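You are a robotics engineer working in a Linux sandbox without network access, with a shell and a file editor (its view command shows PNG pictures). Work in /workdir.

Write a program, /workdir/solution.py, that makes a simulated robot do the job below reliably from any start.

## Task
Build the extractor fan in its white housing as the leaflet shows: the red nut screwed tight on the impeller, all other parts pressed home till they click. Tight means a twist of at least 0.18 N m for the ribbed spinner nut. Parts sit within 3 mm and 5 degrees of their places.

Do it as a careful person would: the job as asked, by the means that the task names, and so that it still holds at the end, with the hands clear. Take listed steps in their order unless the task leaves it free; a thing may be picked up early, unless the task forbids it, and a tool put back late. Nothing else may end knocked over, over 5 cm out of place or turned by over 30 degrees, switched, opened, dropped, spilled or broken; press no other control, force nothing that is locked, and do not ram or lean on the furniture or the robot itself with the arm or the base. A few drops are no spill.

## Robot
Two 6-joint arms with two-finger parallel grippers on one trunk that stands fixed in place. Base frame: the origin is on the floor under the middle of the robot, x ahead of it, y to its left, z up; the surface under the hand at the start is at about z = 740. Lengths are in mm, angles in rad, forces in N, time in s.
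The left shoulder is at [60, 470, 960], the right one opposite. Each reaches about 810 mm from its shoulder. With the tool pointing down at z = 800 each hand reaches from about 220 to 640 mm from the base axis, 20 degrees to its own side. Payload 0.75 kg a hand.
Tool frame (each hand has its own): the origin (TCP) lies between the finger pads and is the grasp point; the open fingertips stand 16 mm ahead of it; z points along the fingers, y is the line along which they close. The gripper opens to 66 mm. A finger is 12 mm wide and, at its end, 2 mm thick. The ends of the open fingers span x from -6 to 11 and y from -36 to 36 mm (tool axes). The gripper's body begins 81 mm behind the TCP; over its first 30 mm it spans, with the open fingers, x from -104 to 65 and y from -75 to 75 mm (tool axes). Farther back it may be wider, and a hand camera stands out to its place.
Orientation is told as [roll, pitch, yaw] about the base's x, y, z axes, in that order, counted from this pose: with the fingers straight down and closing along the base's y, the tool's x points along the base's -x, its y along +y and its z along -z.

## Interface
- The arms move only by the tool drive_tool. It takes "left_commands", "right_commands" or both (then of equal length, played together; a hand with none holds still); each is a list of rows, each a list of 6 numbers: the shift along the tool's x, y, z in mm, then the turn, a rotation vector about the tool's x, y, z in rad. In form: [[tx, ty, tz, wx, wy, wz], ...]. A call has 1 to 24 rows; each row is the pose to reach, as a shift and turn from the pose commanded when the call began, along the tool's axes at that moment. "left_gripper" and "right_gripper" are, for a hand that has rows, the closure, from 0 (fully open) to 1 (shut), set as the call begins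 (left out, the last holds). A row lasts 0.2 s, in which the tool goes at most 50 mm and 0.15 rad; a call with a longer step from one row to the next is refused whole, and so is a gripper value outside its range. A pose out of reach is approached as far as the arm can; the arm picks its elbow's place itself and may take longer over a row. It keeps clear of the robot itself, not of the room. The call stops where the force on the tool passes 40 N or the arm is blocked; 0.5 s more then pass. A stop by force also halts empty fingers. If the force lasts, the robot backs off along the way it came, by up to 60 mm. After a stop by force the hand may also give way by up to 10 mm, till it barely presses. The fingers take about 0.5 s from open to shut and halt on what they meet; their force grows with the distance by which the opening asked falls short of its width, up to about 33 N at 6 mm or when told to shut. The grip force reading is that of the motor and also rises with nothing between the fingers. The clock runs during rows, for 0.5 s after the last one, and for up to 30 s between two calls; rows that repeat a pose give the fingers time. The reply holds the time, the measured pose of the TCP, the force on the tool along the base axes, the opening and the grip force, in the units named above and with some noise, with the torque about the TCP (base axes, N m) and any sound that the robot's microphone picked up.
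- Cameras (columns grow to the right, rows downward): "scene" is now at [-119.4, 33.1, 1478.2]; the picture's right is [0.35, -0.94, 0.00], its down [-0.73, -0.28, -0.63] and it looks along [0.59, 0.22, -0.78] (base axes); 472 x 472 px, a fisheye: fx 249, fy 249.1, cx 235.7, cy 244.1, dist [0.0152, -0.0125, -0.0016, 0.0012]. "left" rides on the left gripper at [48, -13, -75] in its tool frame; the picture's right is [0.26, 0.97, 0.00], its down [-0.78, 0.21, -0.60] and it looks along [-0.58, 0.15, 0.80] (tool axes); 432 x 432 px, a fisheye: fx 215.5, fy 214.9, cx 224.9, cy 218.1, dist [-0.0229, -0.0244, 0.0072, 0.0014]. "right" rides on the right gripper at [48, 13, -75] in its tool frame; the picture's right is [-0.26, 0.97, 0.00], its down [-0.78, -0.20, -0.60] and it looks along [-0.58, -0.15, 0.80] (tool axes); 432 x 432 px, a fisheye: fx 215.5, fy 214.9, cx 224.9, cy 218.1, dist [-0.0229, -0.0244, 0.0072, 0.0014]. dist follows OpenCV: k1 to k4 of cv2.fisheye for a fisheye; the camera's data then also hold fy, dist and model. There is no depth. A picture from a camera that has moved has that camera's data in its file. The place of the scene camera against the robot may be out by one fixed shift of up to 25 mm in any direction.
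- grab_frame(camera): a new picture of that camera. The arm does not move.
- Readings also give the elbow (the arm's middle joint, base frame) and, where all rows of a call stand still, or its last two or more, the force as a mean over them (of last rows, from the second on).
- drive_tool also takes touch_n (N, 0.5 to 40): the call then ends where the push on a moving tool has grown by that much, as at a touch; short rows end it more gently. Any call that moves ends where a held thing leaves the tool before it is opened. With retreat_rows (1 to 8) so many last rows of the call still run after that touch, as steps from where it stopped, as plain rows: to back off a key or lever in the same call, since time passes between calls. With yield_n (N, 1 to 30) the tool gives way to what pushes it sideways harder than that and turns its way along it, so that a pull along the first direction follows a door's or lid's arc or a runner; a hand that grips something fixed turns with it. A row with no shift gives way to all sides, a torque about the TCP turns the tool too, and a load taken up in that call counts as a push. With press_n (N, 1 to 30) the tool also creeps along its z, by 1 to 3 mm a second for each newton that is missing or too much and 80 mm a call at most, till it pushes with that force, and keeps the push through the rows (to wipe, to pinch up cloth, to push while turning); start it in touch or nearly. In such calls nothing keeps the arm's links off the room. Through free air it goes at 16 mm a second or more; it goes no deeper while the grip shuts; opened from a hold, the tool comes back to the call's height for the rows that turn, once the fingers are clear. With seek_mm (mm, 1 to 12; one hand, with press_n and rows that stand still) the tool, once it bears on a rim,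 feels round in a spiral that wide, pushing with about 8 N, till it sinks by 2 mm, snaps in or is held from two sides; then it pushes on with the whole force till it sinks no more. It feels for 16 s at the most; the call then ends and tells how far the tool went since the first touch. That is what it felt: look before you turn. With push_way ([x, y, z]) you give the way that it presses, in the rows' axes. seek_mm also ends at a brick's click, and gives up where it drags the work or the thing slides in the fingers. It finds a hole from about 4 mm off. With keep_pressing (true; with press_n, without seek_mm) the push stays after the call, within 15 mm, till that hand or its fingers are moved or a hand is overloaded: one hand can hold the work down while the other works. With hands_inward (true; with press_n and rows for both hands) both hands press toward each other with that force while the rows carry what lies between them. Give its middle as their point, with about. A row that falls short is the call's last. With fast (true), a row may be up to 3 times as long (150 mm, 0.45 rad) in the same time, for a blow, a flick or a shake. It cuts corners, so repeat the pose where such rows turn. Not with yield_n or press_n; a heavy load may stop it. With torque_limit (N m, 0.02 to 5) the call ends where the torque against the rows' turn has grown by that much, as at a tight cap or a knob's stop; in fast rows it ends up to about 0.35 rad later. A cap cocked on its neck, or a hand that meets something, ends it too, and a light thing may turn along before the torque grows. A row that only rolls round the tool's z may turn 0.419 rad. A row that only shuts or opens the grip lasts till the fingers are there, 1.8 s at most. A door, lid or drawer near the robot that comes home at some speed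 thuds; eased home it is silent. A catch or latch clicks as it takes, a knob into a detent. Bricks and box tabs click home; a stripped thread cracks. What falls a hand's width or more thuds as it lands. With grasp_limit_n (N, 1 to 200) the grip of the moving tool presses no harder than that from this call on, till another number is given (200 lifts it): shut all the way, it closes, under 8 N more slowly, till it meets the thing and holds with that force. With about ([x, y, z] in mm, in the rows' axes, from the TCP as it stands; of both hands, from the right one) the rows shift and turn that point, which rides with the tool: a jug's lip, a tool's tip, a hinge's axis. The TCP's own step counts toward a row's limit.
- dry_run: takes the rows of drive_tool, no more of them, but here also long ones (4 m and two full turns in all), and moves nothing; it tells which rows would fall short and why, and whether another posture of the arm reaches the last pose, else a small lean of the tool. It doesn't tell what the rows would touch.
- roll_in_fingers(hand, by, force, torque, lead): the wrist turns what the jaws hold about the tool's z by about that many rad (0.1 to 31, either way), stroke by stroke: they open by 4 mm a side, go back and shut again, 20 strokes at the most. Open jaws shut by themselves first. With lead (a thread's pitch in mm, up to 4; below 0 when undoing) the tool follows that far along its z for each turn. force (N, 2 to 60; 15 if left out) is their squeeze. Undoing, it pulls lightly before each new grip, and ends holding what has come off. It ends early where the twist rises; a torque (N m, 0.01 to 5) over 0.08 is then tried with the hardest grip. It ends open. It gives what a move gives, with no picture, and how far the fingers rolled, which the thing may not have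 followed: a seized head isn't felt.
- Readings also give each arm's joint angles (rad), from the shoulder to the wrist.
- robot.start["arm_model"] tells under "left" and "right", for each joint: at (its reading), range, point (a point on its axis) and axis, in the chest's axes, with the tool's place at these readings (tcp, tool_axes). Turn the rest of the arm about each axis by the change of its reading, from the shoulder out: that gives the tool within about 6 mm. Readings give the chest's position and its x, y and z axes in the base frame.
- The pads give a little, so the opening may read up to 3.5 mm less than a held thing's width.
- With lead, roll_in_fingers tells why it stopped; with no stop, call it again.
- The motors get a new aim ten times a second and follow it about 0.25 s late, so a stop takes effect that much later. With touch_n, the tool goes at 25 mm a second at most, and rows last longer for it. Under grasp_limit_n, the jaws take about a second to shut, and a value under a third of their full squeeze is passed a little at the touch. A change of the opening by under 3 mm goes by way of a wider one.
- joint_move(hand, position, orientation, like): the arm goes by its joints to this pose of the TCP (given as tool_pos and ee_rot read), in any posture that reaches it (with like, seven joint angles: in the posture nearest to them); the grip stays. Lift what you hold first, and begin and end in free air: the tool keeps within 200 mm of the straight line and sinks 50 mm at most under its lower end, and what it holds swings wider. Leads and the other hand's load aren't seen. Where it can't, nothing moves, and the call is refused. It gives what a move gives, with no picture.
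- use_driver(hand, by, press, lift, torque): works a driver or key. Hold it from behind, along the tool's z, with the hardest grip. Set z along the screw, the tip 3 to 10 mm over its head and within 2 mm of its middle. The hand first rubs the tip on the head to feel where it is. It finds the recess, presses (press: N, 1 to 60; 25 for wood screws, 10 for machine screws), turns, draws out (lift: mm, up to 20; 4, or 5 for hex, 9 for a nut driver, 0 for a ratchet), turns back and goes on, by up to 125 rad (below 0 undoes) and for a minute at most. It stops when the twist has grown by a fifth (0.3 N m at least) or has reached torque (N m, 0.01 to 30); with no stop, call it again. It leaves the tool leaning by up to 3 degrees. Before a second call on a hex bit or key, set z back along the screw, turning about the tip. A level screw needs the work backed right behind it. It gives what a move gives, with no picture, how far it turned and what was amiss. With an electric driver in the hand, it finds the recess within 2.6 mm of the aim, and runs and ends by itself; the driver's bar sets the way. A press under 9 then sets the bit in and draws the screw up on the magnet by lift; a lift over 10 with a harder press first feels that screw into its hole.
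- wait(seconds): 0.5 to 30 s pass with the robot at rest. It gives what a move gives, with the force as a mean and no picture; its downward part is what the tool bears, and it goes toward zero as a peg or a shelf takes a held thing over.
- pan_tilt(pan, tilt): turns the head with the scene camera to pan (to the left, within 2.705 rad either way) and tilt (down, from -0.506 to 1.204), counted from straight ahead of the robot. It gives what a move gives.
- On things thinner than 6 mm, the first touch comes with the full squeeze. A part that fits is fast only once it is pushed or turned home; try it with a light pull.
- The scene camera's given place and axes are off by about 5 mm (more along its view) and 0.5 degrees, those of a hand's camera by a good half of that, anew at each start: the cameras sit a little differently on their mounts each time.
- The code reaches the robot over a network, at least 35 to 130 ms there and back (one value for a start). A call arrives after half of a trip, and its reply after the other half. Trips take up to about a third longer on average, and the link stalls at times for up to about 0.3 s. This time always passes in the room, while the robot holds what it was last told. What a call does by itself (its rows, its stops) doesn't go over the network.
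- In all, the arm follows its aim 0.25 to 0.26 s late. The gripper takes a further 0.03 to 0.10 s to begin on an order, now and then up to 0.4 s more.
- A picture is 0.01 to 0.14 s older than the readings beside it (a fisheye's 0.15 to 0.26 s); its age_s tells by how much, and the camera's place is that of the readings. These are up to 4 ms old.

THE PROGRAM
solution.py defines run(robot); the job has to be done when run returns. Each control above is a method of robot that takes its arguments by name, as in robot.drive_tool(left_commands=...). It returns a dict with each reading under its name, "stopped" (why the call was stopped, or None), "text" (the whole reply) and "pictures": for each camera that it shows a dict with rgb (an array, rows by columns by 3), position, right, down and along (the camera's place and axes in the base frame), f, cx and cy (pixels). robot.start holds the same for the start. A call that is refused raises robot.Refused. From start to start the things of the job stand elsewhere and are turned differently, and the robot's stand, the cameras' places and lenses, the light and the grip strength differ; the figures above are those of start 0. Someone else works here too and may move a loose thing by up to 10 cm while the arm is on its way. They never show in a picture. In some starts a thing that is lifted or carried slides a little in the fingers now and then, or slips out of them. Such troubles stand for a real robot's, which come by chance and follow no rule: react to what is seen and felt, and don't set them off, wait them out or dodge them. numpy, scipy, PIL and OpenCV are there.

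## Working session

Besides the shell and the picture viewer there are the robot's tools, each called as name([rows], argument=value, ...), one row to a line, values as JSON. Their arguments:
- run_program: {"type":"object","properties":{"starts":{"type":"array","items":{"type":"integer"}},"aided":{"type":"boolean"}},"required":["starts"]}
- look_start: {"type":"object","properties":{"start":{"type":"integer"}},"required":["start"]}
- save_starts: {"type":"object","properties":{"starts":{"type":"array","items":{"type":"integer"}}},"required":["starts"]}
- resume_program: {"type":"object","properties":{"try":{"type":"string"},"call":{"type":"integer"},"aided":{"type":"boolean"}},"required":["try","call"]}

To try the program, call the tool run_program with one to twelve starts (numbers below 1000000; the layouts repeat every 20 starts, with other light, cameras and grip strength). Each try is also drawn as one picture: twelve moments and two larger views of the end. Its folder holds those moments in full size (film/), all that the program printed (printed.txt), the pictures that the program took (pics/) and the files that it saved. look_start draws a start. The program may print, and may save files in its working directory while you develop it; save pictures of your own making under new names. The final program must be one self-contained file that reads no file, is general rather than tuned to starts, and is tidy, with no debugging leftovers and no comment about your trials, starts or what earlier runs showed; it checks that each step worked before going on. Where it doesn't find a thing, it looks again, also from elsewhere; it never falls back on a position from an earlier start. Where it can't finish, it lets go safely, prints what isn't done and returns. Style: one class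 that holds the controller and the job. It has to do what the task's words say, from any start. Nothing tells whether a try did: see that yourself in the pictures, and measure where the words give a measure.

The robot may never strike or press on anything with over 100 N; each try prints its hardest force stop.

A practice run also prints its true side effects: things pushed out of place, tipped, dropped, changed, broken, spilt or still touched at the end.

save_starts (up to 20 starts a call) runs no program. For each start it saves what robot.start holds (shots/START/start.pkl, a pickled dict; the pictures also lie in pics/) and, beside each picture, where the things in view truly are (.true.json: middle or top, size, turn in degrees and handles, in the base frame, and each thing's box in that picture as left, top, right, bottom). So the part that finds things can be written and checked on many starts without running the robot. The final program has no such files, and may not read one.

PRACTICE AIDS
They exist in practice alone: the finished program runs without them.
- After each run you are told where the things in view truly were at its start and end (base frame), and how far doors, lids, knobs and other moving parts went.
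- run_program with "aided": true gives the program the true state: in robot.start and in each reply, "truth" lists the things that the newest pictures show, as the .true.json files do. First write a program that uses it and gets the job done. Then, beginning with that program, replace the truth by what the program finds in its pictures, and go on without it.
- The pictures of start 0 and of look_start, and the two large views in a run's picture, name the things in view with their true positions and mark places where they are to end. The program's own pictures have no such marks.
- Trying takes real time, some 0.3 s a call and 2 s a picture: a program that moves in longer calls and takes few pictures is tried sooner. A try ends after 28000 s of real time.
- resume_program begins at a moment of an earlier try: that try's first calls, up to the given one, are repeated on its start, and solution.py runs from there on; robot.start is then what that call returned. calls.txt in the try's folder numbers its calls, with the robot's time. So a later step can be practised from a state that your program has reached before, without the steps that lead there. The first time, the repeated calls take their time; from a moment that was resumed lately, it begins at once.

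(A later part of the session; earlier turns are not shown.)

View /tmp/m2.png

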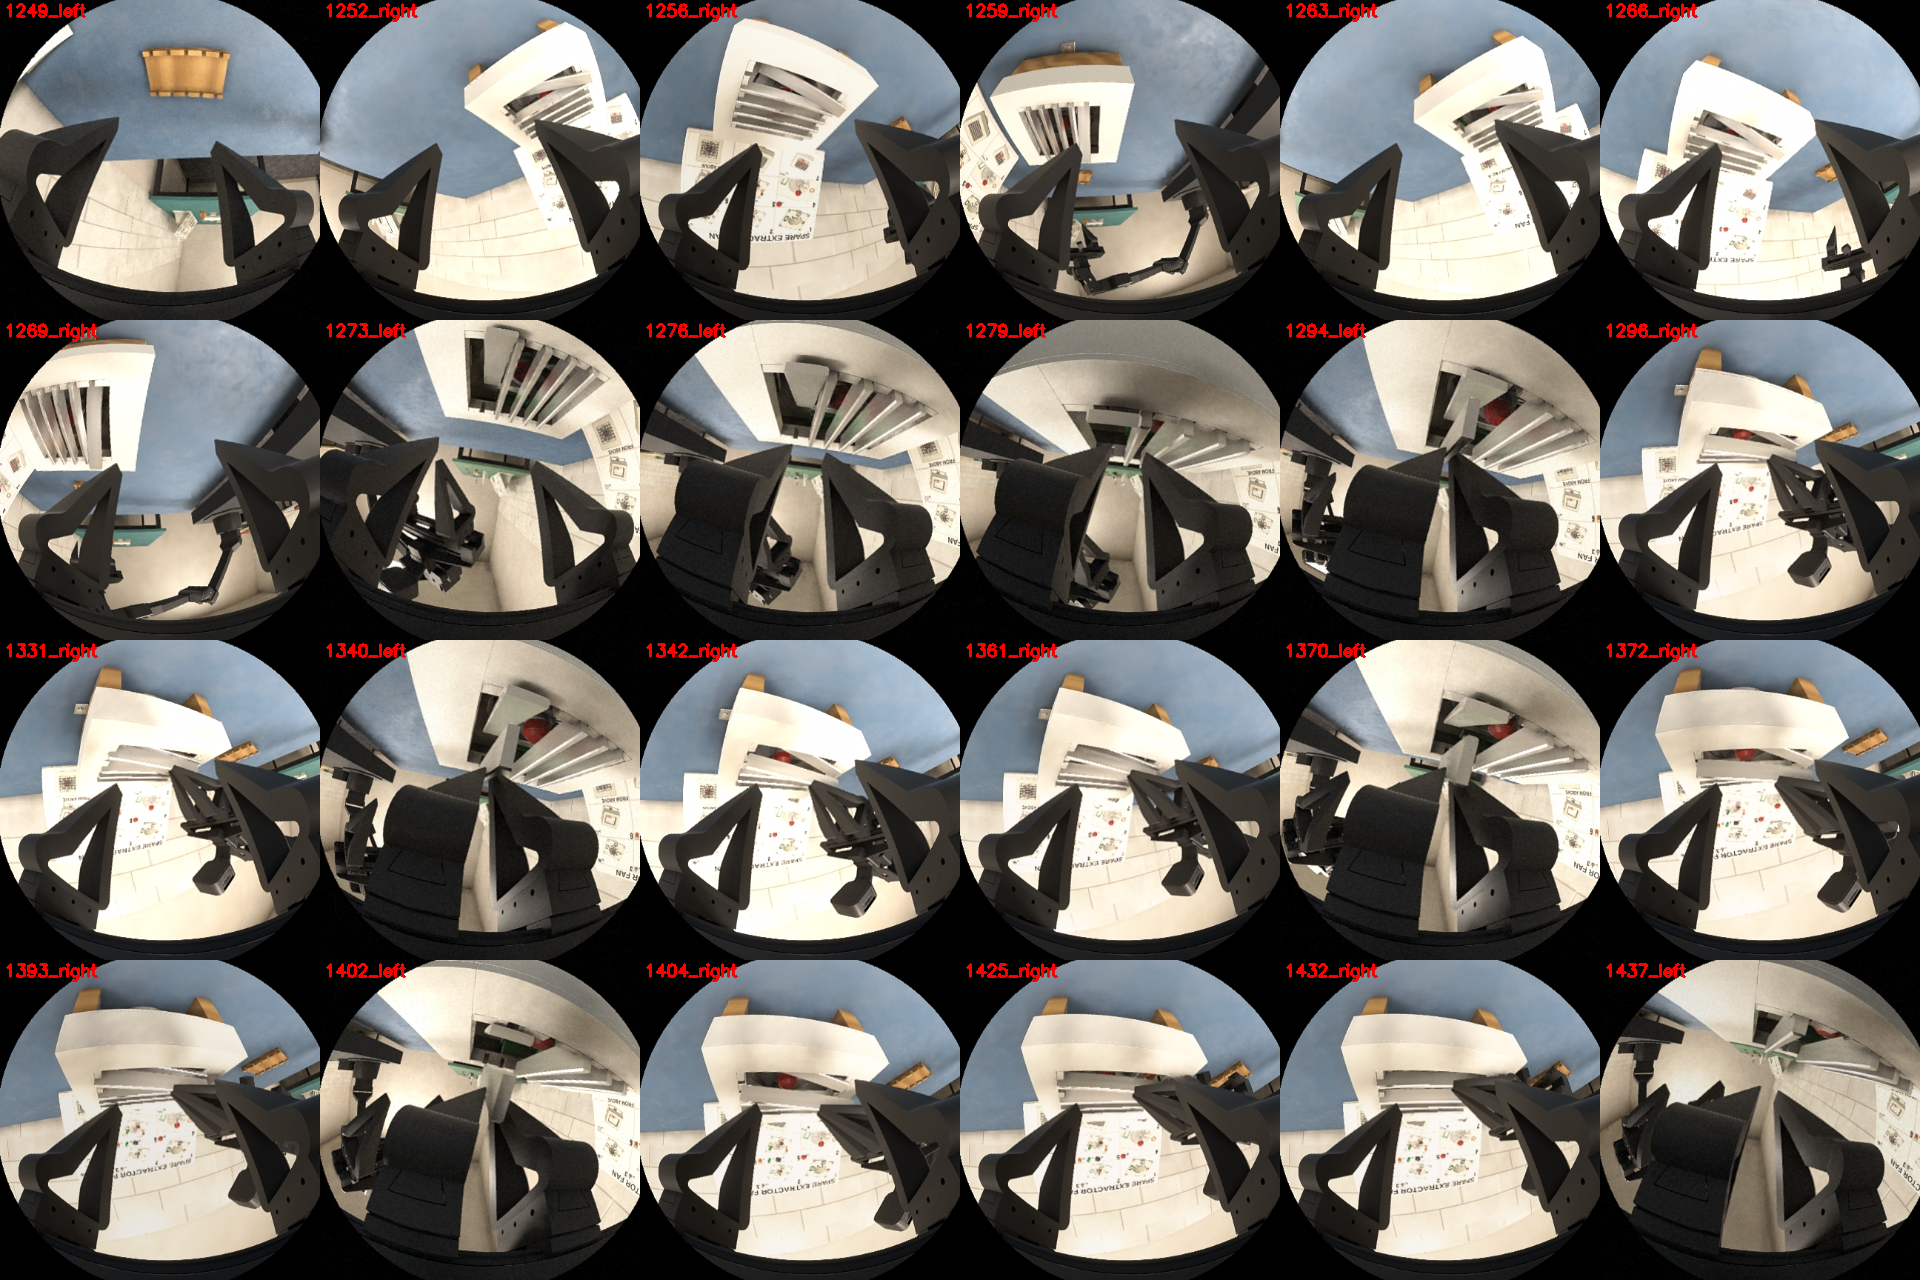

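View /tmp/m3.png

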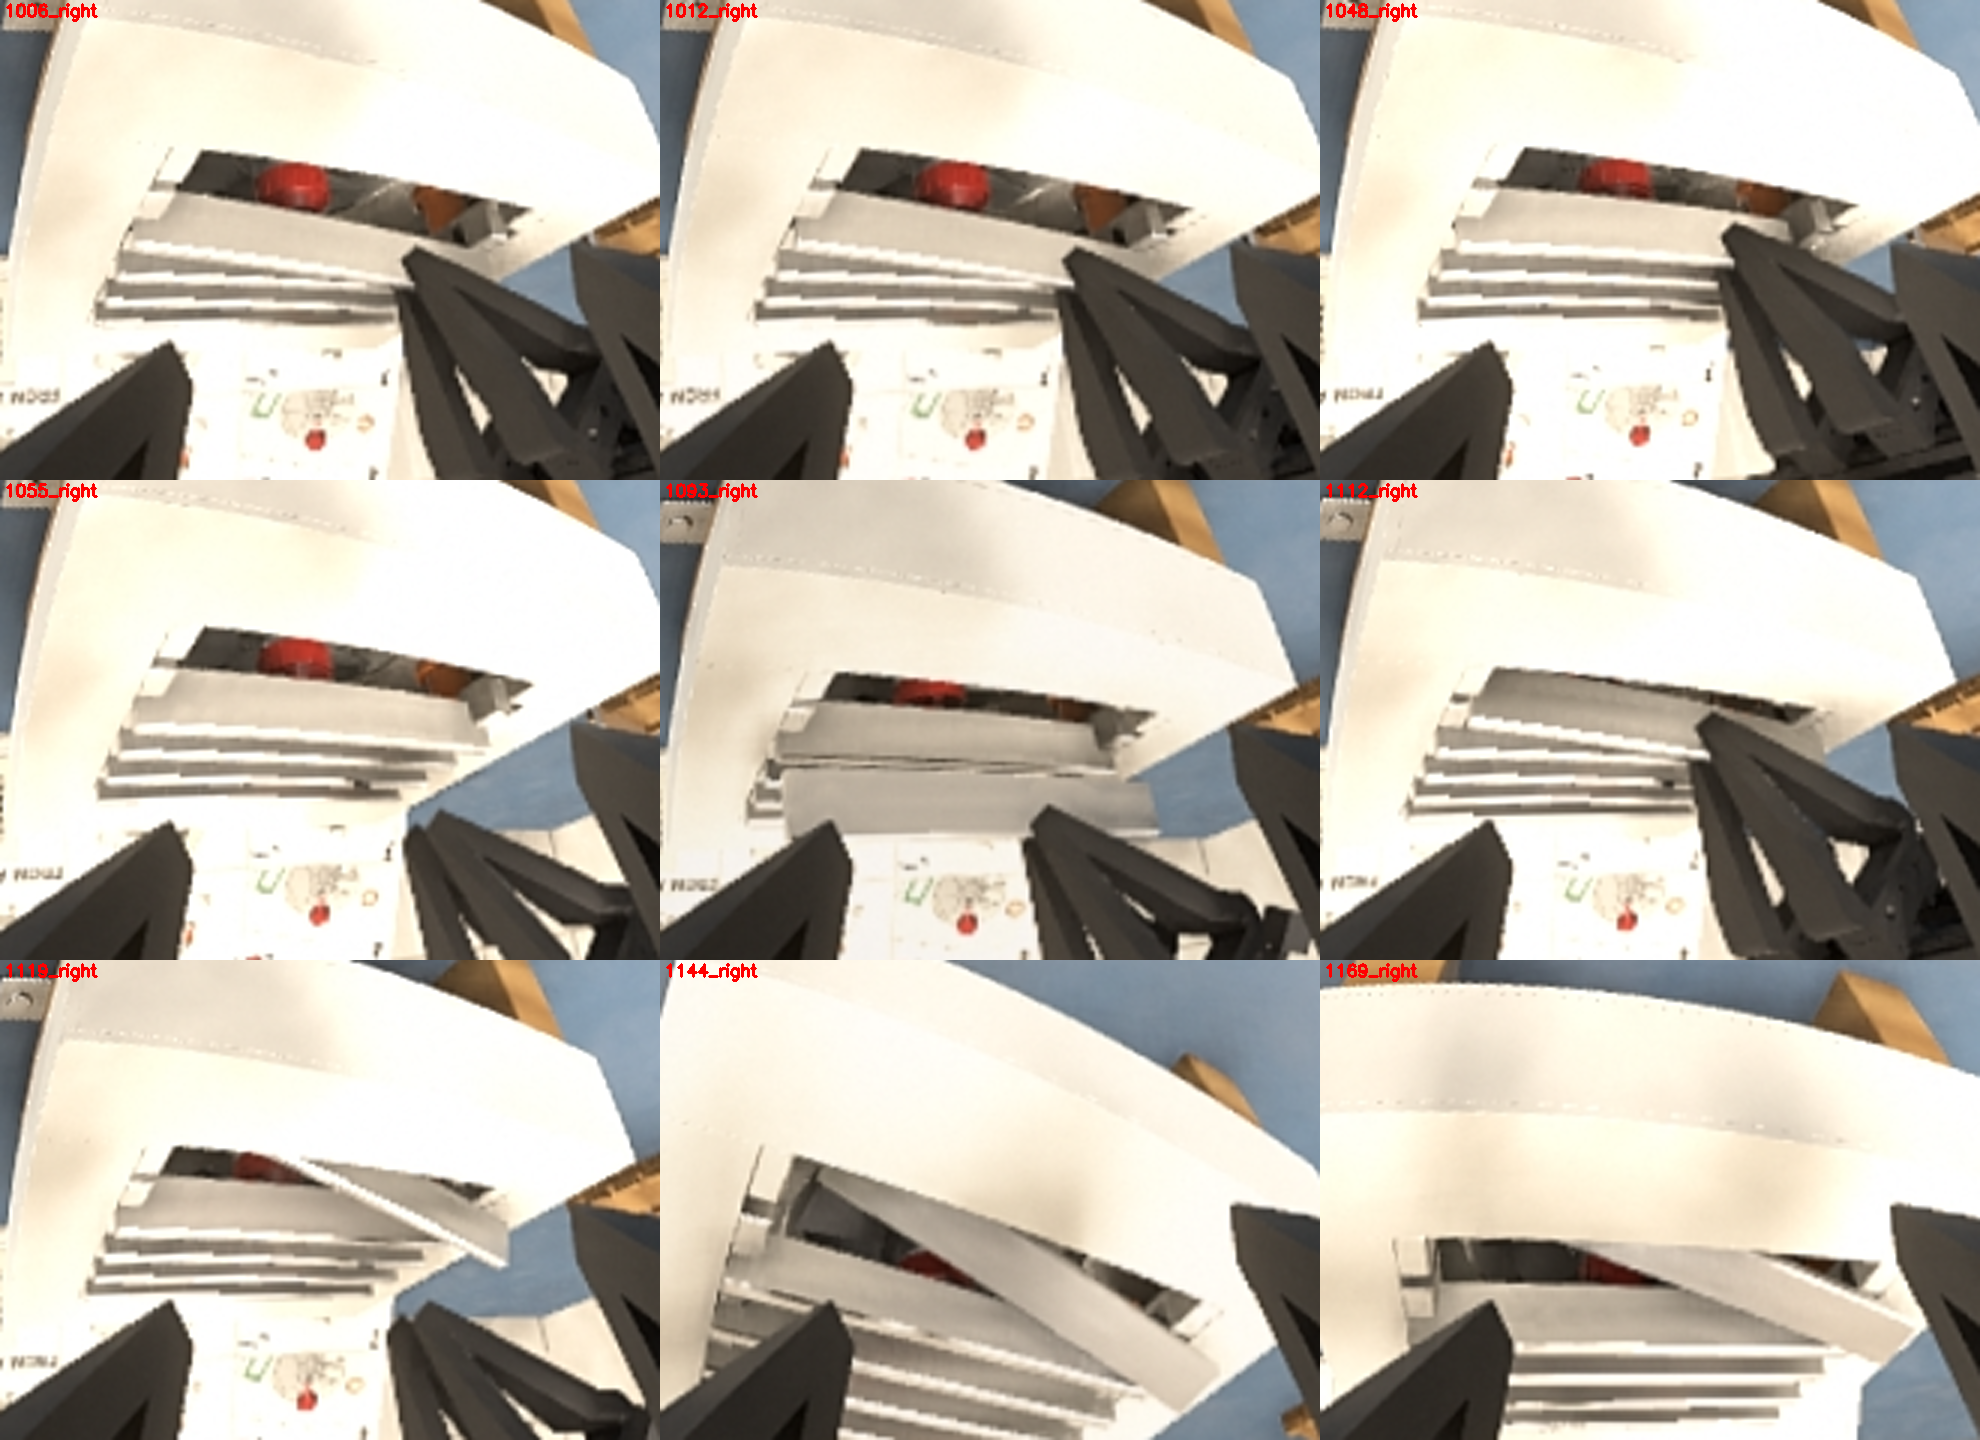

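```bash
cd /workdir; grep -n "def sweep" -A26 src/f_handling.py src/d_control.py; grep -n "def lower" -A24 src/f_handling.py;  grep -n "def offset" -A8 src/*.py; grep -n "def swung" -A10 src/*.py; grep -n "def step_to" -A16 src/*.py; grep -n "def measure\b" -A22 src/e_seeing.py; grep -n "def close_in" -A32 src/f_handling.py; ls runs | awk -F_ '$1>=70' | tr '\n' ' '; grep -h -E "ends|dipped|caught" runs/07[5-9]*/printed.txt runs/08*/printed.txt | head -40
```

```text
src/f_handling.py:272:    def sweep(self, hand, seat, start, until, pull=21):
src/f_handling.py-273-        """Draws the held part, bearing lightly, from `start` mm beside its seat across it, till it sinks or has passed.
src/f_handling.py-274-
src/f_handling.py-275-        Only the waist turns for this: it is the softest joint, so the part stays where its seat catches it.
src/f_handling.py-276-        """
src/f_handling.py-277-        catches, aside = self.catches, self.swung(hand, seat, np.sign(start))[:3, 3] - seat[:3, 3]
src/f_handling.py-278-        for way in np.sign(start) * np.arange(0, -pull - 1, -3):
src/f_handling.py-279-            place = self.offset(hand, seat)
src/f_handling.py-280-            self.note('sweep', way, place)
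src/f_handling.py-281-            if place[2] < until or place @ aside < -3 or self.catches > catches:
src/f_handling.py-282-                break
src/f_handling.py-283-            self.step_to(hand, shift(z=place[2] - 2) @ self.swung(hand, seat, way), 2.5)
src/f_handling.py-284-
src/f_handling.py-285-    def present(self, hand, seat):
src/f_handling.py-286-        """Holds the part over its seat, where both cameras measure it."""
src/f_handling.py-287-        arm = self.arms[hand]
src/f_handling.py-288-        height = JOBS[arm.part].hover
src/f_handling.py-289-        hover = shift(z=height) @ seat @ inverse(arm.held)
src/f_handling.py-290-        self.go(hand, hover, speed=25)
src/f_handling.py-291-        self.watch(OTHER[hand], apply(seat, [0, 0, height]), [shift(z=z) @ hover for z in (-height, 0, 20, 40)])
src/f_handling.py-292-        self.settle(hand, hover, across=2, along=3, turn=.03, tries=3)
src/f_handling.py-293-        if not self.measure_held(hand):
src/f_handling.py-294-            arm.then = self.free_place(hand) if self.setbacks else None
src/f_handling.py-295-            raise Setback(f'the {arm.part} was not seen in the fingers')
src/f_handling.py-296-
src/f_handling.py-297-    def insert(self, hand, seat):
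src/f_handling.py-298-        """Feels the held part past the rim of its seat and pushes it home."""
243:    def lower(self, hand, seat, until, limit, force=0., step=3., enough=0.):
244-        """Lowers the held part toward its seat till it is at height `until` or bears `limit` N.
245-
246-        With `enough`, it goes on after a click till it bears that much, and under load it does not steer sideways.
247-        """
248-        height, catches = self.offset(hand, seat)[2], self.catches
249-        for _ in range(40):
250-            if self.catches > catches:
251-                limit = min(limit, enough)
252-            if height < until or (self.catches > catches and not enough):
253-                break
254-            aside = self.offset(hand, seat)[:2] * bool(enough and force > 4)
255-            moved = self.step_to(hand, shift(*aside, height - (step if force < 6 else 1)) @ seat, force)
256-            before, height = height, self.offset(hand, seat)[2]
257-            self.note('lower', force, self.offset(hand, seat), self.arms[hand].width)
258-            if not moved:
259-                break
260-            if before - height < .3 * step:
261-                if force >= limit:
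262-                    break
263-                force = min(force + max(2.5, force / 4), limit)
264-            elif before - height > .8 * step:
265-                force = max(force - 2.5, 0)
266-        return height
267-
src/f_handling.py:216:    def offset(self, hand, seat):
src/f_handling.py-217-        """How far the held part is from its seat, along the base's axes."""
src/f_handling.py-218-        return (self.tool(hand) @ self.arms[hand].held - seat)[:3, 3]
src/f_handling.py-219-
src/f_handling.py-220-    def in_seat(self, name):
src/f_handling.py-221-        """Whether a part, as last seen, has entered its seat; the nut has when it stands on the shaft."""
src/f_handling.py-222-        if name not in self.places:
src/f_handling.py-223-            return False
src/f_handling.py-224-        job = JOBS[name]
src/f_handling.py:268:    def swung(self, hand, T, way):
src/f_handling.py-269-        """Pose T after the arm's waist has swung it so many mm to the left."""
src/f_handling.py-270-        return turned(T, rot_z(way / norm((T[:3, 3] - SHOULDER[hand])[:2])), SHOULDER[hand])
src/f_handling.py-271-
src/f_handling.py-272-    def sweep(self, hand, seat, start, until, pull=21):
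src/f_handling.py-273-        """Draws the held part, bearing lightly, from `start` mm beside its seat across it, till it sinks or has passed.
src/f_handling.py-274-
src/f_handling.py-275-        Only the waist turns for this: it is the softest joint, so the part stays where its seat catches it.
src/f_handling.py-276-        """
src/f_handling.py-277-        catches, aside = self.catches, self.swung(hand, seat, np.sign(start))[:3, 3] - seat[:3, 3]
src/f_handling.py-278-        for way in np.sign(start) * np.arange(0, -pull - 1, -3):
src/f_handling.py:228:    def step_to(self, hand, part, force=None):
src/f_handling.py-229-        """One short move that takes the held part to a pose, bearing down with `force` if that is given."""
src/f_handling.py-230-        arm = self.arms[hand]
src/f_handling.py-231-        return self.follow(hand, [self.motor_angles(hand, part @ inverse(arm.held), arm.q)], force=force)
src/f_handling.py-232-
src/f_handling.py-233-    def approach(self, hand, seat, height, within=.7, point=(0, 0, 0)):
src/f_handling.py-234-        """Brings the held part down, or up, to `height` above its seat, and lines a `point` of it up there."""
src/f_handling.py-235-        arm = self.arms[hand]
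src/f_handling.py-236-        if self.offset(hand, seat)[2] > height + 9:
src/f_handling.py-237-            self.move(hand, shift(z=height + 6) @ seat @ inverse(arm.held), speed=10)
src/f_handling.py-238-        self.step_to(hand, shift(z=height + .4 * max(self.offset(hand, seat)[2] - height, 0)) @ seat)
src/f_handling.py-239-        if self.settle(hand, shift(z=height) @ seat @ inverse(arm.held), within, point=apply(arm.held, point)) > 5:
src/f_handling.py-240-            self.lift(hand, 20, 6)
src/f_handling.py-241-            raise Setback(f'the {hand} hand did not line up')
src/f_handling.py-242-
src/f_handling.py-243-    def lower(self, hand, seat, until, limit, force=0., step=3., enough=0.):
src/f_handling.py-244-        """Lowers the held part toward its seat till it is at height `until` or bears `limit` N.
246:    def measure(self, name, likely, cameras, spread, others=(), reaches=(8, 5, 3, 2, 1.5)):
247-        """Fits a part near one of its `likely` poses, or of the `others`, as seen against the housing; or None."""
248-        model, T = MODELS[name], likely[0]
249-        pictures = [self.look(camera) for camera in cameras]
250-        hiders = self.hiders([name, 'cover'])
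251-        for picture in pictures:
252-            self.align(picture, [(model.hull, T, 2.)] + hiders)
253-        if 'cover' in self.seated:
254-            hiders += [(tooth, self.housing, 0.) for tooth in MODELS['cover'].teeth]
255-        spread = np.array(spread) * [1, 1, 1, 1, 1, model.period > 0]
256-        fits = [fit(pictures, model, guess, spread, reaches, hiders) for guess in (*likely, *others)]
257-        favour = [1.2] * len(likely) + [1] * len(others)
258-        found = fits[np.argmax([option.merit * weight for option, weight in zip(fits, favour)])]
259-        self.note('measure', name, found.share, found.count, to_twist(inverse(T) @ found.pose) * [1, 1, 1, 57, 57, 57],
260-                  inverse(self.housing) @ found.pose, [int(f.count * f.share) for f in fits])
261-        return found.pose if convincing(name, found, .8 if name == 'cover' else 1) else None
262-
263-    def measure_held(self, hand, cameras=HANDS):
264-        """Finds how a part sits in the fingers, in which it may have slid or turned."""
265-        arm = self.arms[hand]
266-        self.bear(hand)
267-        tool = self.tool(hand)
268-        slat = arm.part in SLATS
85:    def close_in(self, hand, name, goal, width, heights):
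86-        """Takes the hand down by stages to a grip on a loose thing, with an eye on that.
87-
88-        Gives the grip as corrected on the way, or None if the thing is not where it was thought to be or the hand
89-        did not get there.
90-        """
91-        planned, pictures = self.places[name], []
92-        self.go(hand, shift(z=heights[0]) @ goal, OPENING)
93-        for height in heights[1:]:
94-            pictures.append(self.look(hand))
95-            found = self.refine(pictures, name, self.places[name], (8, 5, 3, 2, 1.5)[len(pictures) > 1:]).pose
96-            newest = self.refine(pictures[-1:], name, found)
97-            self.note('near', name, newest.share, newest.count, norm((newest.pose - found)[:3, 3]), found)
98-            shaded = len(pictures) > 1 and (name == 'stand' or raised(name, found))
99-            moved = norm((newest.pose - found)[:3, 3]) > (8 if name in SLATS else 4)
100-            if moved or not convincing(name, newest, .5 if shaded else 1):
101-                self.lift(hand, 70 - height)
102-                return self.locate(name)
103-            self.places[name] = found
104-            change = shift(*(found - planned)[:3, 3]) if name == 'impeller' else found @ inverse(planned)
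105-            if norm((change @ goal - goal)[:3, 3]) > 12 or abs(yaw_of(change)) > .1:
106-                self.lift(hand, 70 - height)
107-                return None
108-            if height:
109-                self.move(hand, shift(z=height) @ change @ goal, width=width)
110-        if self.settle(hand, change @ goal, across=1., along=1., turn=.017) < 3:
111-            return change @ goal
112-        self.lift(hand, 70)
113-
114-    def pick(self, name, grip):
115-        """Grips a part where it is. Tells whether it is in the fingers."""
116-        hand, arm = grip.hand, self.arms[grip.hand]
117-        goal = self.close_in(hand, name, grip.goal, grip.width, (70, 30, 6, 0))
070_start31 070_start81 070_start86 070_start87 070_start89 070_start90 070_start91 070_start92 071_start91 072_start80 072_start93 072_start94 072_start95 072_start96 072_start97 072_start98 072_start99 073_start100 073_start101 073_start102 073_start103 073_start104 073_start105 073_start106 073_start107 074_start108 074_start109 074_start110 074_start111 074_start112 074_start113 075_start114 075_start115 075_start116 075_start117 076_start117 077_start118 077_start119 077_start120 077_start121 077_start122 077_start123 078_start121 079_start121 080_start200 080_start201 080_start202 080_start203 080_start204 080_start205 080_start206 080_start207 081_start206 082_start208 082_start209 082_start210 082_start211 082_start212 082_start213 082_start214 082_start215 083_start124 083_start125 083_start126 083_start127 084_start128 084_start129 084_start130 084_start131 085_start216 085_start217 085_start218 085_start219 085_start220 085_start221 085_start226 085_start231 086_start302 086_start303 086_start304 086_start305 086_start307 086_start308 086_start309 086_start310 Trying again: the fifth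 slat caught on the rim of a slot.
Trying again: the fifth slat caught on the rim of a slot.
Trying again: the fourth slat caught on the rim of a slot.
Trying again: the fourth slat caught on the rim of a slot.
Trying again: the fourth slat caught on the rim of a slot.
Trying again: the fourth slat caught on the rim of a slot.
Trying again: the fourth slat caught on the rim of a slot.
Trying again: the fifth slat caught on the rim of a slot.
Trying again: the fifth slat caught on the rim of a slot.
Trying again: the fifth slat caught on the rim of a slot.
```

```bash
cd /workdir; cat mk.sh; ls runs/073_start100 runs/084_start128; grep -n "def note" -A14 src/*.py | head -40; for d in runs/07[0-9]_* runs/08[34]_*; do for f in $d/printed.txt $d/*.log $d/log.txt $d/notes.txt; do [ -f $f ] && c=$(grep -c " ends " $f) && echo $f $c; done; done 2>/dev/null | head -50
```

```text
#!/bin/bash
# mk.sh experiment [run checkpoint]
cd /workdir; cat src/[a-y]_*.py dev/hooks.py dev/$1.py > solution.py
if [ -n "$2" ]; then f=$(ls -d runs/$2* | head -1)/ck_$3.pkl; echo "_RESUME='$(base64 -w0 $f)'" >> solution.py; python3 -c "import pickle;print('$f call',pickle.load(open('$f','rb'))[0])"; else echo "_RESUME=None" >> solution.py; fi
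python3 -c "import ast;ast.parse(open('solution.py').read())"
runs/073_start100:
calls.txt
ck_capacitor.pkl
ck_capacitorin.pkl
ck_cover.pkl
ck_coverin.pkl
ck_first.pkl
ck_firstin.pkl
ck_impeller.pkl
ck_impellerin.pkl
ck_motor.pkl
ck_motorin.pkl
ck_nut.pkl
ck_nutdown.pkl
ck_nutin.pkl
ck_secondin.pkl
ck_survey.pkl
ck_switch.pkl
ck_switchin.pkl
ck_timer.pkl
ck_timerin.pkl
dump.pkl
film
film.png
log.txt
pics
printed.txt
solution.py

runs/084_start128:
calls.txt
ck_capacitorin.pkl
ck_impellerin.pkl
ck_motorin.pkl
ck_nutin.pkl
ck_timerin.pkl
dump.pkl
film
film.png
log.txt
pics
printed.txt
solution.py
runs/070_start31/log.txt 10
runs/070_start81/log.txt 10
runs/070_start86/log.txt 11
runs/070_start87/log.txt 13
runs/070_start89/log.txt 1
runs/070_start90/log.txt 10
runs/070_start91/log.txt 18
runs/070_start92/log.txt 10
runs/071_start91/log.txt 5
runs/072_start80/log.txt 2
runs/072_start95/log.txt 2
runs/072_start97/log.txt 4
runs/072_start98/log.txt 4
runs/073_start100/log.txt 3
runs/073_start101/log.txt 10
runs/073_start102/log.txt 10
runs/073_start103/log.txt 10
runs/073_start104/log.txt 10
runs/073_start105/log.txt 10
runs/073_start106/log.txt 10
runs/073_start107/log.txt 10
runs/074_start108/log.txt 2
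runs/074_start109/log.txt 2
runs/074_start111/log.txt 2
runs/074_start113/log.txt 2
runs/075_start114/log.txt 10
runs/075_start115/log.txt 12
runs/075_start116/log.txt 10
runs/075_start117/log.txt 11
runs/076_start117/log.txt 8
runs/077_start118/log.txt 13
runs/077_start119/log.txt 10
runs/077_start120/log.txt 12
runs/077_start122/log.txt 12
runs/077_start123/log.txt 10
```

```bash
cd /workdir; cat dev/hooks.py | head -80; grep -h -E " ends | dipped |Setback" runs/077_start1{18,19,20,22,23}/log.txt runs/075_start11[4-7]/log.txt runs/073_start10[1-7]/log.txt | cut -c1-110 | grep -v dipped | head -170
```

```text
import sys as _sys, pickle as _pickle, traceback as _tb, time as _time, base64 as _b64
np.set_printoptions(precision=2,suppress=True,linewidth=220,legacy='1.25')
_LOG=open('log.txt','w'); _PICS=[]
def _fmt(a):
    if isinstance(a,np.ndarray) and a.shape==(4,4): return 'T'+str(np.round(np.r_[a[:3,3],np.degrees(to_twist(a)[3:])],1))
    if isinstance(a,(float,np.floating)): return '%.2f'%a
    return str(a).replace('\n','')
def _state(b): return {k:v for k,v in vars(b).items() if k not in('robot','reply')}
def _note(self,*a):
    if a[0]=='picture':
        p=a[1]; p.index=len(_PICS); _PICS.append(p); p.tools={h:self.tool(h) for h in HANDS}; p.places=dict(self.places); p.held={h:(x.part,x.held) for h,x in self.arms.items()}; a=('picture',p.index,p.hand)
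    if a[0]=='checkpoint':
        self.call('wait',seconds=.5); _pickle.dump((self.robot.n,_state(self)),open('ck_%s.pkl'%a[1],'wb'))
    _LOG.write('%.1f c%d '%(self.reply['time'],getattr(self.robot,'n',0))+' '.join(_fmt(x) for x in a)+'\n'); _LOG.flush()
FanBuilder.note=_note
class _Count:
    def __init__(s,r): s._r=r; s.n=0; s.start=r.start; s.Refused=r.Refused; s.replies=[]; s.last=r.start
    def __getattr__(s,k):
        f=getattr(s._r,k)
        def g(**kw):
            r=f(**kw); s.n+=1
            s.replies.append((k,kw,{a:b for a,b in r.items() if a!='pictures'}))
            if k=='drive_tool':
                for h in HANDS:
                    if h+'_commands' not in kw and norm(np.array(r[h+'_tool_pos'])-s.last[h+'_tool_pos'])>4: _LOG.write('   c%d !! BUMP %s %s\n'%(s.n,h,np.array(r[h+'_tool_pos'])-s.last[h+'_tool_pos']))
            if 'left_tool_pos' in r: s.last=r
            extra=[l for l in r['text'].split('\n') if not any(l.startswith(w) for w in ('left','right','time','chest','head','taken','stops so','waited'))]
            if extra: _LOG.write('   c%d !! %s\n'%(s.n,' | '.join(extra)[:300]))
            if k=='grab_frame': s.last_truth=r.get('truth')
            if k=='grab_frame' and r.get('truth'):
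                T=r['truth']['things'] if isinstance(r['truth'],dict) else r['truth']
                now={(t['name'],*t['centre'],t['yaw'],t['tilt']) for t in T}; new=now-getattr(_Count,'seen',set()); _Count.seen=now|getattr(_Count,'seen',set())
                if new and s.n>8: _LOG.write('   truth '+'; '.join('%s %d %d %d y%d t%d'%((t[0].replace('fan ','').replace(' module','').replace('ribbed spinner ','').replace('grille ',''),)+t[1:]) for t in sorted(new))+'\n')
            return r
        return g
def _dump(b):
    pics=[{k:(v.astype(np.uint8) if k=='rgb' else None if k=='classes' else v) for k,v in vars(p).items() if not k.startswith('_')} for p in _PICS]
    _pickle.dump(dict(pics=pics,replies=b.robot.replies,state=_state(b)),open('dump.pkl','wb'))
def run(robot):
    b=FanBuilder(_Count(robot))
    if _RESUME:
        _Count.seen={(t['name'],*t['centre'],t['yaw'],t['tilt']) for t in robot.start.get('truth') or []}
        b.robot.n,st=_pickle.loads(_b64.b64decode(_RESUME)); st.setdefault("headroom",0); st.pop("sounds",0); b.__dict__.update(st); b.take_reading(robot.start)
    try: experiment(b)
    except Exception: _LOG.write(' '.join('%s:%d'%(f.name,f.lineno) for f in _tb.extract_tb(_sys.exc_info()[2]))+' Error '+repr(_sys.exc_info()[1])+'\n'); print(_tb.format_exc()[-120:])
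    _LOG.flush(); _dump(b)
def _nut(b,h='right'):
    T={t['name']:t for t in b.robot.grab_frame(camera=h).get('truth') or []}
    g=lambda n:T[n]['yaw'] if n in T else float('nan')
    n,m,i=g('ribbed spinner nut'),g('fan motor'),g('fan impeller')
    return 'n%.0f m%.0f i%.0f D%.0f z%s'%(n,m,i,(n-m+180)%360-180,T.get('ribbed spinner nut',{}).get('foot_top_z',[0])[0])
1101.8 c809 ends [3.38 7.87] [ 1.27 -0.14  4.58] 37.57
1107.8 c816 ends [1.47 1.79]
1192.3 c887 ends [12.16 11.02] [ 2.34 -0.55 12.22] 33.91
1202.3 c898 ends [-0.03  0.25] [ 1.46 -1.01  0.14] 35.13
1208.4 c905 ends [0.63 1.1 ]
1295.9 c979 Setback induced
1499.5 c1098 ends [1.63 6.45] [0.03 0.12 2.24] 41.49
1506.1 c1105 ends [2.71 2.61]
1584.6 c1169 ends [11.72  1.64] [ 0.16 -1.41 10.04] 54.17
1590.0 c1175 ends [11.76  1.59] [-0.02 -1.1   9.83] 53.70
1619.4 c1203 ends [5.95 2.11] [ 0.34 -0.51  2.91] 55.03
1625.7 c1210 ends [2.39 2.89]
1704.8 c1273 ends [1.22 3.01] [ 0.15 -0.43  3.54] 54.76
1710.7 c1280 ends [4.3  4.07]
1007.4 c714 ends [4.04 5.38] [1.32 0.08 3.84] 35.83
1013.7 c721 ends [1.94 2.18]
1093.9 c780 ends [1.07 1.74] [ 0.54 -0.73  1.28] 37.80
1100.0 c787 ends [1.34 1.53]
1218.5 c884 ends [4.89 2.  ] [-0.02  0.14  2.2 ] 45.34
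1225.3 c891 ends [2.54 3.18]
1266.8 c925 Setback induced
1395.2 c992 ends [1.   1.82] [ 0.3  -0.61  1.73] 56.01
1401.7 c999 ends [1.57 2.  ]
1518.8 c1094 ends [-1.51  3.01] [1.05 0.21 0.18] 51.70
1525.3 c1101 ends [ 0.03 -1.46]
1088.3 c783 ends [3.33 3.97] [1.77 0.48 2.63] 36.39
1094.7 c790 ends [2.1  2.83]
1172.4 c850 ends [2.02 2.11] [-0.04  0.56 -0.5 ] 42.36
1178.8 c857 ends [1.24 1.74]
1277.7 c934 ends [5.31 0.82] [ 0.64 -0.38  3.31] 53.54
1284.1 c941 ends [2.54 2.5 ]
1360.8 c999 ends [0.64 0.49] [0.52 2.   0.84] 50.44
1367.2 c1006 ends [2.17 1.36]
1440.4 c1065 Setback induced
1620.9 c1169 ends [8.29 4.51] [-0.73  0.99  5.9 ] 54.00
1627.3 c1176 ends None
1627.3 c1176 Setback the fifth slat is not in its slots
1740.9 c1238 ends [0.79 1.98] [ 0.17 -0.42  1.  ] 65.05
1747.2 c1245 ends [0.15 0.95]
200.4 c138 Setback the impeller slipped out of the fingers
1215.8 c901 ends [6.62 1.92] [0.92 0.21 3.2 ] 36.30
1221.7 c908 ends [2.25 2.51]
1306.7 c972 ends [ 1.11 11.79] [ 0.57 -0.33  1.16] 41.02
1312.2 c978 ends [ 0.92 11.37] [-0.11  0.03  1.2 ] 42.48
1338.5 c1002 ends [1.23 1.68] [-0.12 -0.77  1.36] 37.59
1344.5 c1009 ends [0.8  1.37]
1426.6 c1068 ends [7.23 1.39] [ 0.39 -0.94  5.75] 47.58
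1432.9 c1075 ends [2.51 2.85]
1474.8 c1108 Setback induced
1599.1 c1176 ends [4.85 1.79] [-0.54 -0.65  1.95] 54.53
1605.2 c1183 ends [3.02 3.25]
1705.7 c1264 ends [2.08 1.47] [-0.48  2.26  2.69] 49.49
1711.7 c1271 ends [2.77 3.35]
161.6 c99 Setback the motor slipped out of the fingers
1263.5 c892 ends [2.81 6.65] [ 1.87 -0.13  3.37] 35.81
1270.2 c899 ends [1.75 2.21]
1344.5 c955 ends [0.67 1.76] [ 0.24 -0.81  1.91] 34.79
1351.3 c962 ends [0.85 1.6 ]
1432.1 c1026 ends [4.19 2.77] [0.09 0.38 0.98] 47.12
1439.3 c1033 ends [1.08 2.16]
1488.6 c1069 Setback induced
1682.3 c1160 ends [2.69 2.59] [0.28 0.53 2.03] 45.57
1689.2 c1167 ends [2.97 3.2 ]
1789.3 c1249 ends [6.93 7.54] [-0.06  1.47  3.74] 39.28
1796.7 c1256 ends [4.03 3.75]
416.4 c306 ends [1.67 5.25] [ 1.81 -0.75  1.93] 33.57
422.6 c313 ends [1.79 2.  ]
548.2 c398 ends [2.57 1.33] [ 0.12 -0.15 -0.45] 35.13
554.4 c405 ends [1.72 2.56]
740.2 c529 ends [2.37 3.27] [-0.23  0.11  2.8 ] 48.19
746.1 c536 ends [2.3  3.31]
916.2 c648 ends [4.86 2.11] [-0.04  0.62  1.71] 51.02
922.2 c655 ends [3.34 3.52]
1067.7 c761 ends [0.16 4.52] [0.73 0.92 0.82] 42.80
1073.9 c768 ends [3.37 4.76]
219.0 c151 Setback the impeller slipped out of the fingers
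630.9 c392 ends [12.82 11.53] [-1.08  0.46  5.7 ] 40.93
666.2 c427 ends [10.62  7.63] [1.44 0.26 7.95] 41.86
671.6 c433 ends [9.18 6.15] [1.47 0.74 7.41] 41.68
677.7 c440 ends [2.13 2.74]
814.6 c534 ends [6.4  1.44] [ 0.23 -0.24  3.14] 34.99
820.7 c541 ends [2.27 2.61]
948.0 c627 ends [0.67 1.09] [ 1.17 -0.64  1.1 ] 46.00
954.2 c634 ends [1.66 2.08]
1115.0 c755 ends [9.51 3.86] [-0.3  -1.38  8.78] 41.58
1121.9 c762 ends [3.37 4.18]
1319.7 c853 Setback the fifth slat was not found
1924.1 c1082 ends [3.41 3.65] [-0.69 -0.1   1.81] 56.53
1930.5 c1089 ends [1.91 2.24]
428.5 c297 ends [7.77 7.94] [0.9  0.36 8.24] 40.29
435.3 c304 ends [1.56 2.04]
566.0 c390 ends [0.92 1.76] [0.23 0.27 0.27] 36.70
572.5 c397 ends [1.19 1.34]
855.9 c541 ends [6.04 1.47] [0.63 0.54 3.31] 37.89
862.5 c548 ends [2.16 2.89]
1049.0 c669 ends [0.64 1.05] [ 0.41 -0.53  1.07] 54.47
1055.5 c676 ends [1.16 1.68]
1201.7 c779 ends [2.59 3.19] [-1.61  0.49 -0.16] 54.25
1208.2 c786 ends [2.52 3.19]
652.1 c350 Setback the first slat was not found
726.5 c399 ends [19.67 18.01] [-2.07 -4.71 19.76] 33.93
753.9 c424 ends [19.06 17.26] [-3.71 -4.41 19.19] 35.18
781.2 c449 ends [19.02 17.  ] [-2.41 -4.93 18.74] 33.79
815.2 c481 ends [ 4.32 12.03] [-7.27 -7.84  4.72] 36.40
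820.9 c487 ends [ 5.84 13.96] [-6.34 -7.3   5.1 ] 35.88
823.2 c488 Setback the first slat did not go into its slots
858.2 c520 ends [4.76 5.22] [ 0.72 -0.71  5.86] 36.60
864.6 c527 ends [4.34 2.17]
1126.0 c672 Setback the second slat was not found
1195.5 c715 ends [0.05 0.95] [ 0.72 -0.48  1.38] 44.72
1201.9 c722 ends [0.87 1.26]
1357.8 c834 ends [2.49 2.15] [ 0.34 -0.17  2.47] 53.49
1364.2 c841 ends [2.21 2.93]
1713.0 c973 Setback the fourth slat was not found
1893.3 c1031 Setback the fourth slat was not found
2083.9 c1089 Setback the fourth slat was not found
2264.7 c1147 Setback the fourth slat was not found
run:2194 experiment:2235 _try:2220 fit_part:2092 fit_slat:1957 fetch_slat:1873 find_slat:1990 Error Setback('t
1125.5 c835 Setback the switch did not go into its seat
1302.0 c995 ends [1.36 2.39] [ 0.58 -0.58  2.63] 34.90
1308.1 c1002 ends [1.49 2.73]
1385.5 c1060 ends [1.41 1.96] [-0.47  0.13  0.93] 44.79
1391.9 c1067 ends [0.49 1.55]
1565.6 c1214 ends [2.81 1.54] [-0.36 -0.16  0.63] 49.71
1571.9 c1221 ends [2.62 3.07]
1676.2 c1305 ends [3.33 1.9 ] [-0.37 -0.37  2.09] 50.69
1682.2 c1312 ends [3.14 4.05]
1779.2 c1389 ends [0.17 3.44] [-0.73  1.27  2.1 ] 53.48
1785.3 c1396 ends [2.42 3.04]
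1196.2 c861 ends [1.21 1.56] [0.74 1.18 1.21] 34.71
1202.5 c868 ends [2.1  2.74]
1289.5 c929 ends [3.58 1.26] [-0.45 -0.06  1.25] 39.88
1296.1 c936 ends [2.04 2.78]
1380.2 c995 ends [ 1.68 -0.29] [ 0.29 -0.82  1.28] 50.59
1386.8 c1002 ends [1.5  2.17]
1494.0 c1082 ends [0.12 1.1 ] [0.38 0.85 0.19] 48.98
1500.3 c1089 ends [1.04 1.65]
1601.2 c1165 ends [-0.24  2.7 ] [-1.19  1.64  1.34] 48.20
1607.5 c1172 ends [1.08 2.57]
1228.7 c881 ends [3.18 6.04] [ 1.16 -0.02  3.57] 35.54
1235.0 c888 ends [2.03 0.96]
1317.5 c952 ends [1.01 2.02] [-0.95 -0.08  1.98] 36.00
1324.3 c959 ends [0.36 1.06]
1403.2 c1019 ends [3.21 1.72] [-0.66 -0.45  1.28] 45.96
1409.6 c1026 ends [2.42 2.8 ]
1483.8 c1081 ends [2.56 1.18] [0.   0.02 2.69] 51.39
1490.4 c1088 ends [3.31 3.7 ]
1603.0 c1183 ends [1.81 0.48] [ 0.55 -0.42  0.5 ] 47.58
1609.7 c1190 ends [4.21 4.28]
1040.3 c732 Setback the cover was not seen in the fingers
1128.8 c797 ends [1.94 6.44] [ 1.11 -0.05  3.06] 35.62
1134.8 c804 ends [1.63 1.95]
1233.6 c877 ends [3.   2.95] [-0.35 -1.47  2.29] 35.12
1239.9 c884 ends [1.3  1.57]
1347.7 c967 ends [6.6  1.51] [-0.69 -0.67  3.22] 42.68
1353.9 c974 ends [2.62 3.13]
1399.1 c1006 Setback the fourth slat slipped out of the fingers
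1410.1 c1014 ends [11.23 11.9 ]
1430.1 c1032 Setback the fourth slat caught on the rim of a slot
1436.2 c1039 ends [10.25 10.41]
1454.2 c1055 Setback the fourth slat caught on the rim of a slot
1461.1 c1062 ends [11.85 11.54]
1478.8 c1077 Setback the fourth slat caught on the rim of a slot
1485.0 c1084 ends [10.14 10.71]
1503.0 c1100 Setback the fourth slat caught on the rim of a slot
774.8 c526 Setback the nut is not tight
1240.6 c911 ends [2.7  1.41] [ 0.95 -0.86  3.48] 35.83
1247.0 c918 ends [1.16 2.05]
1324.0 c975 ends [0.01 2.49] [ 0.5  -0.82  1.36] 43.58
1330.3 c982 ends [0.94 1.02]
```

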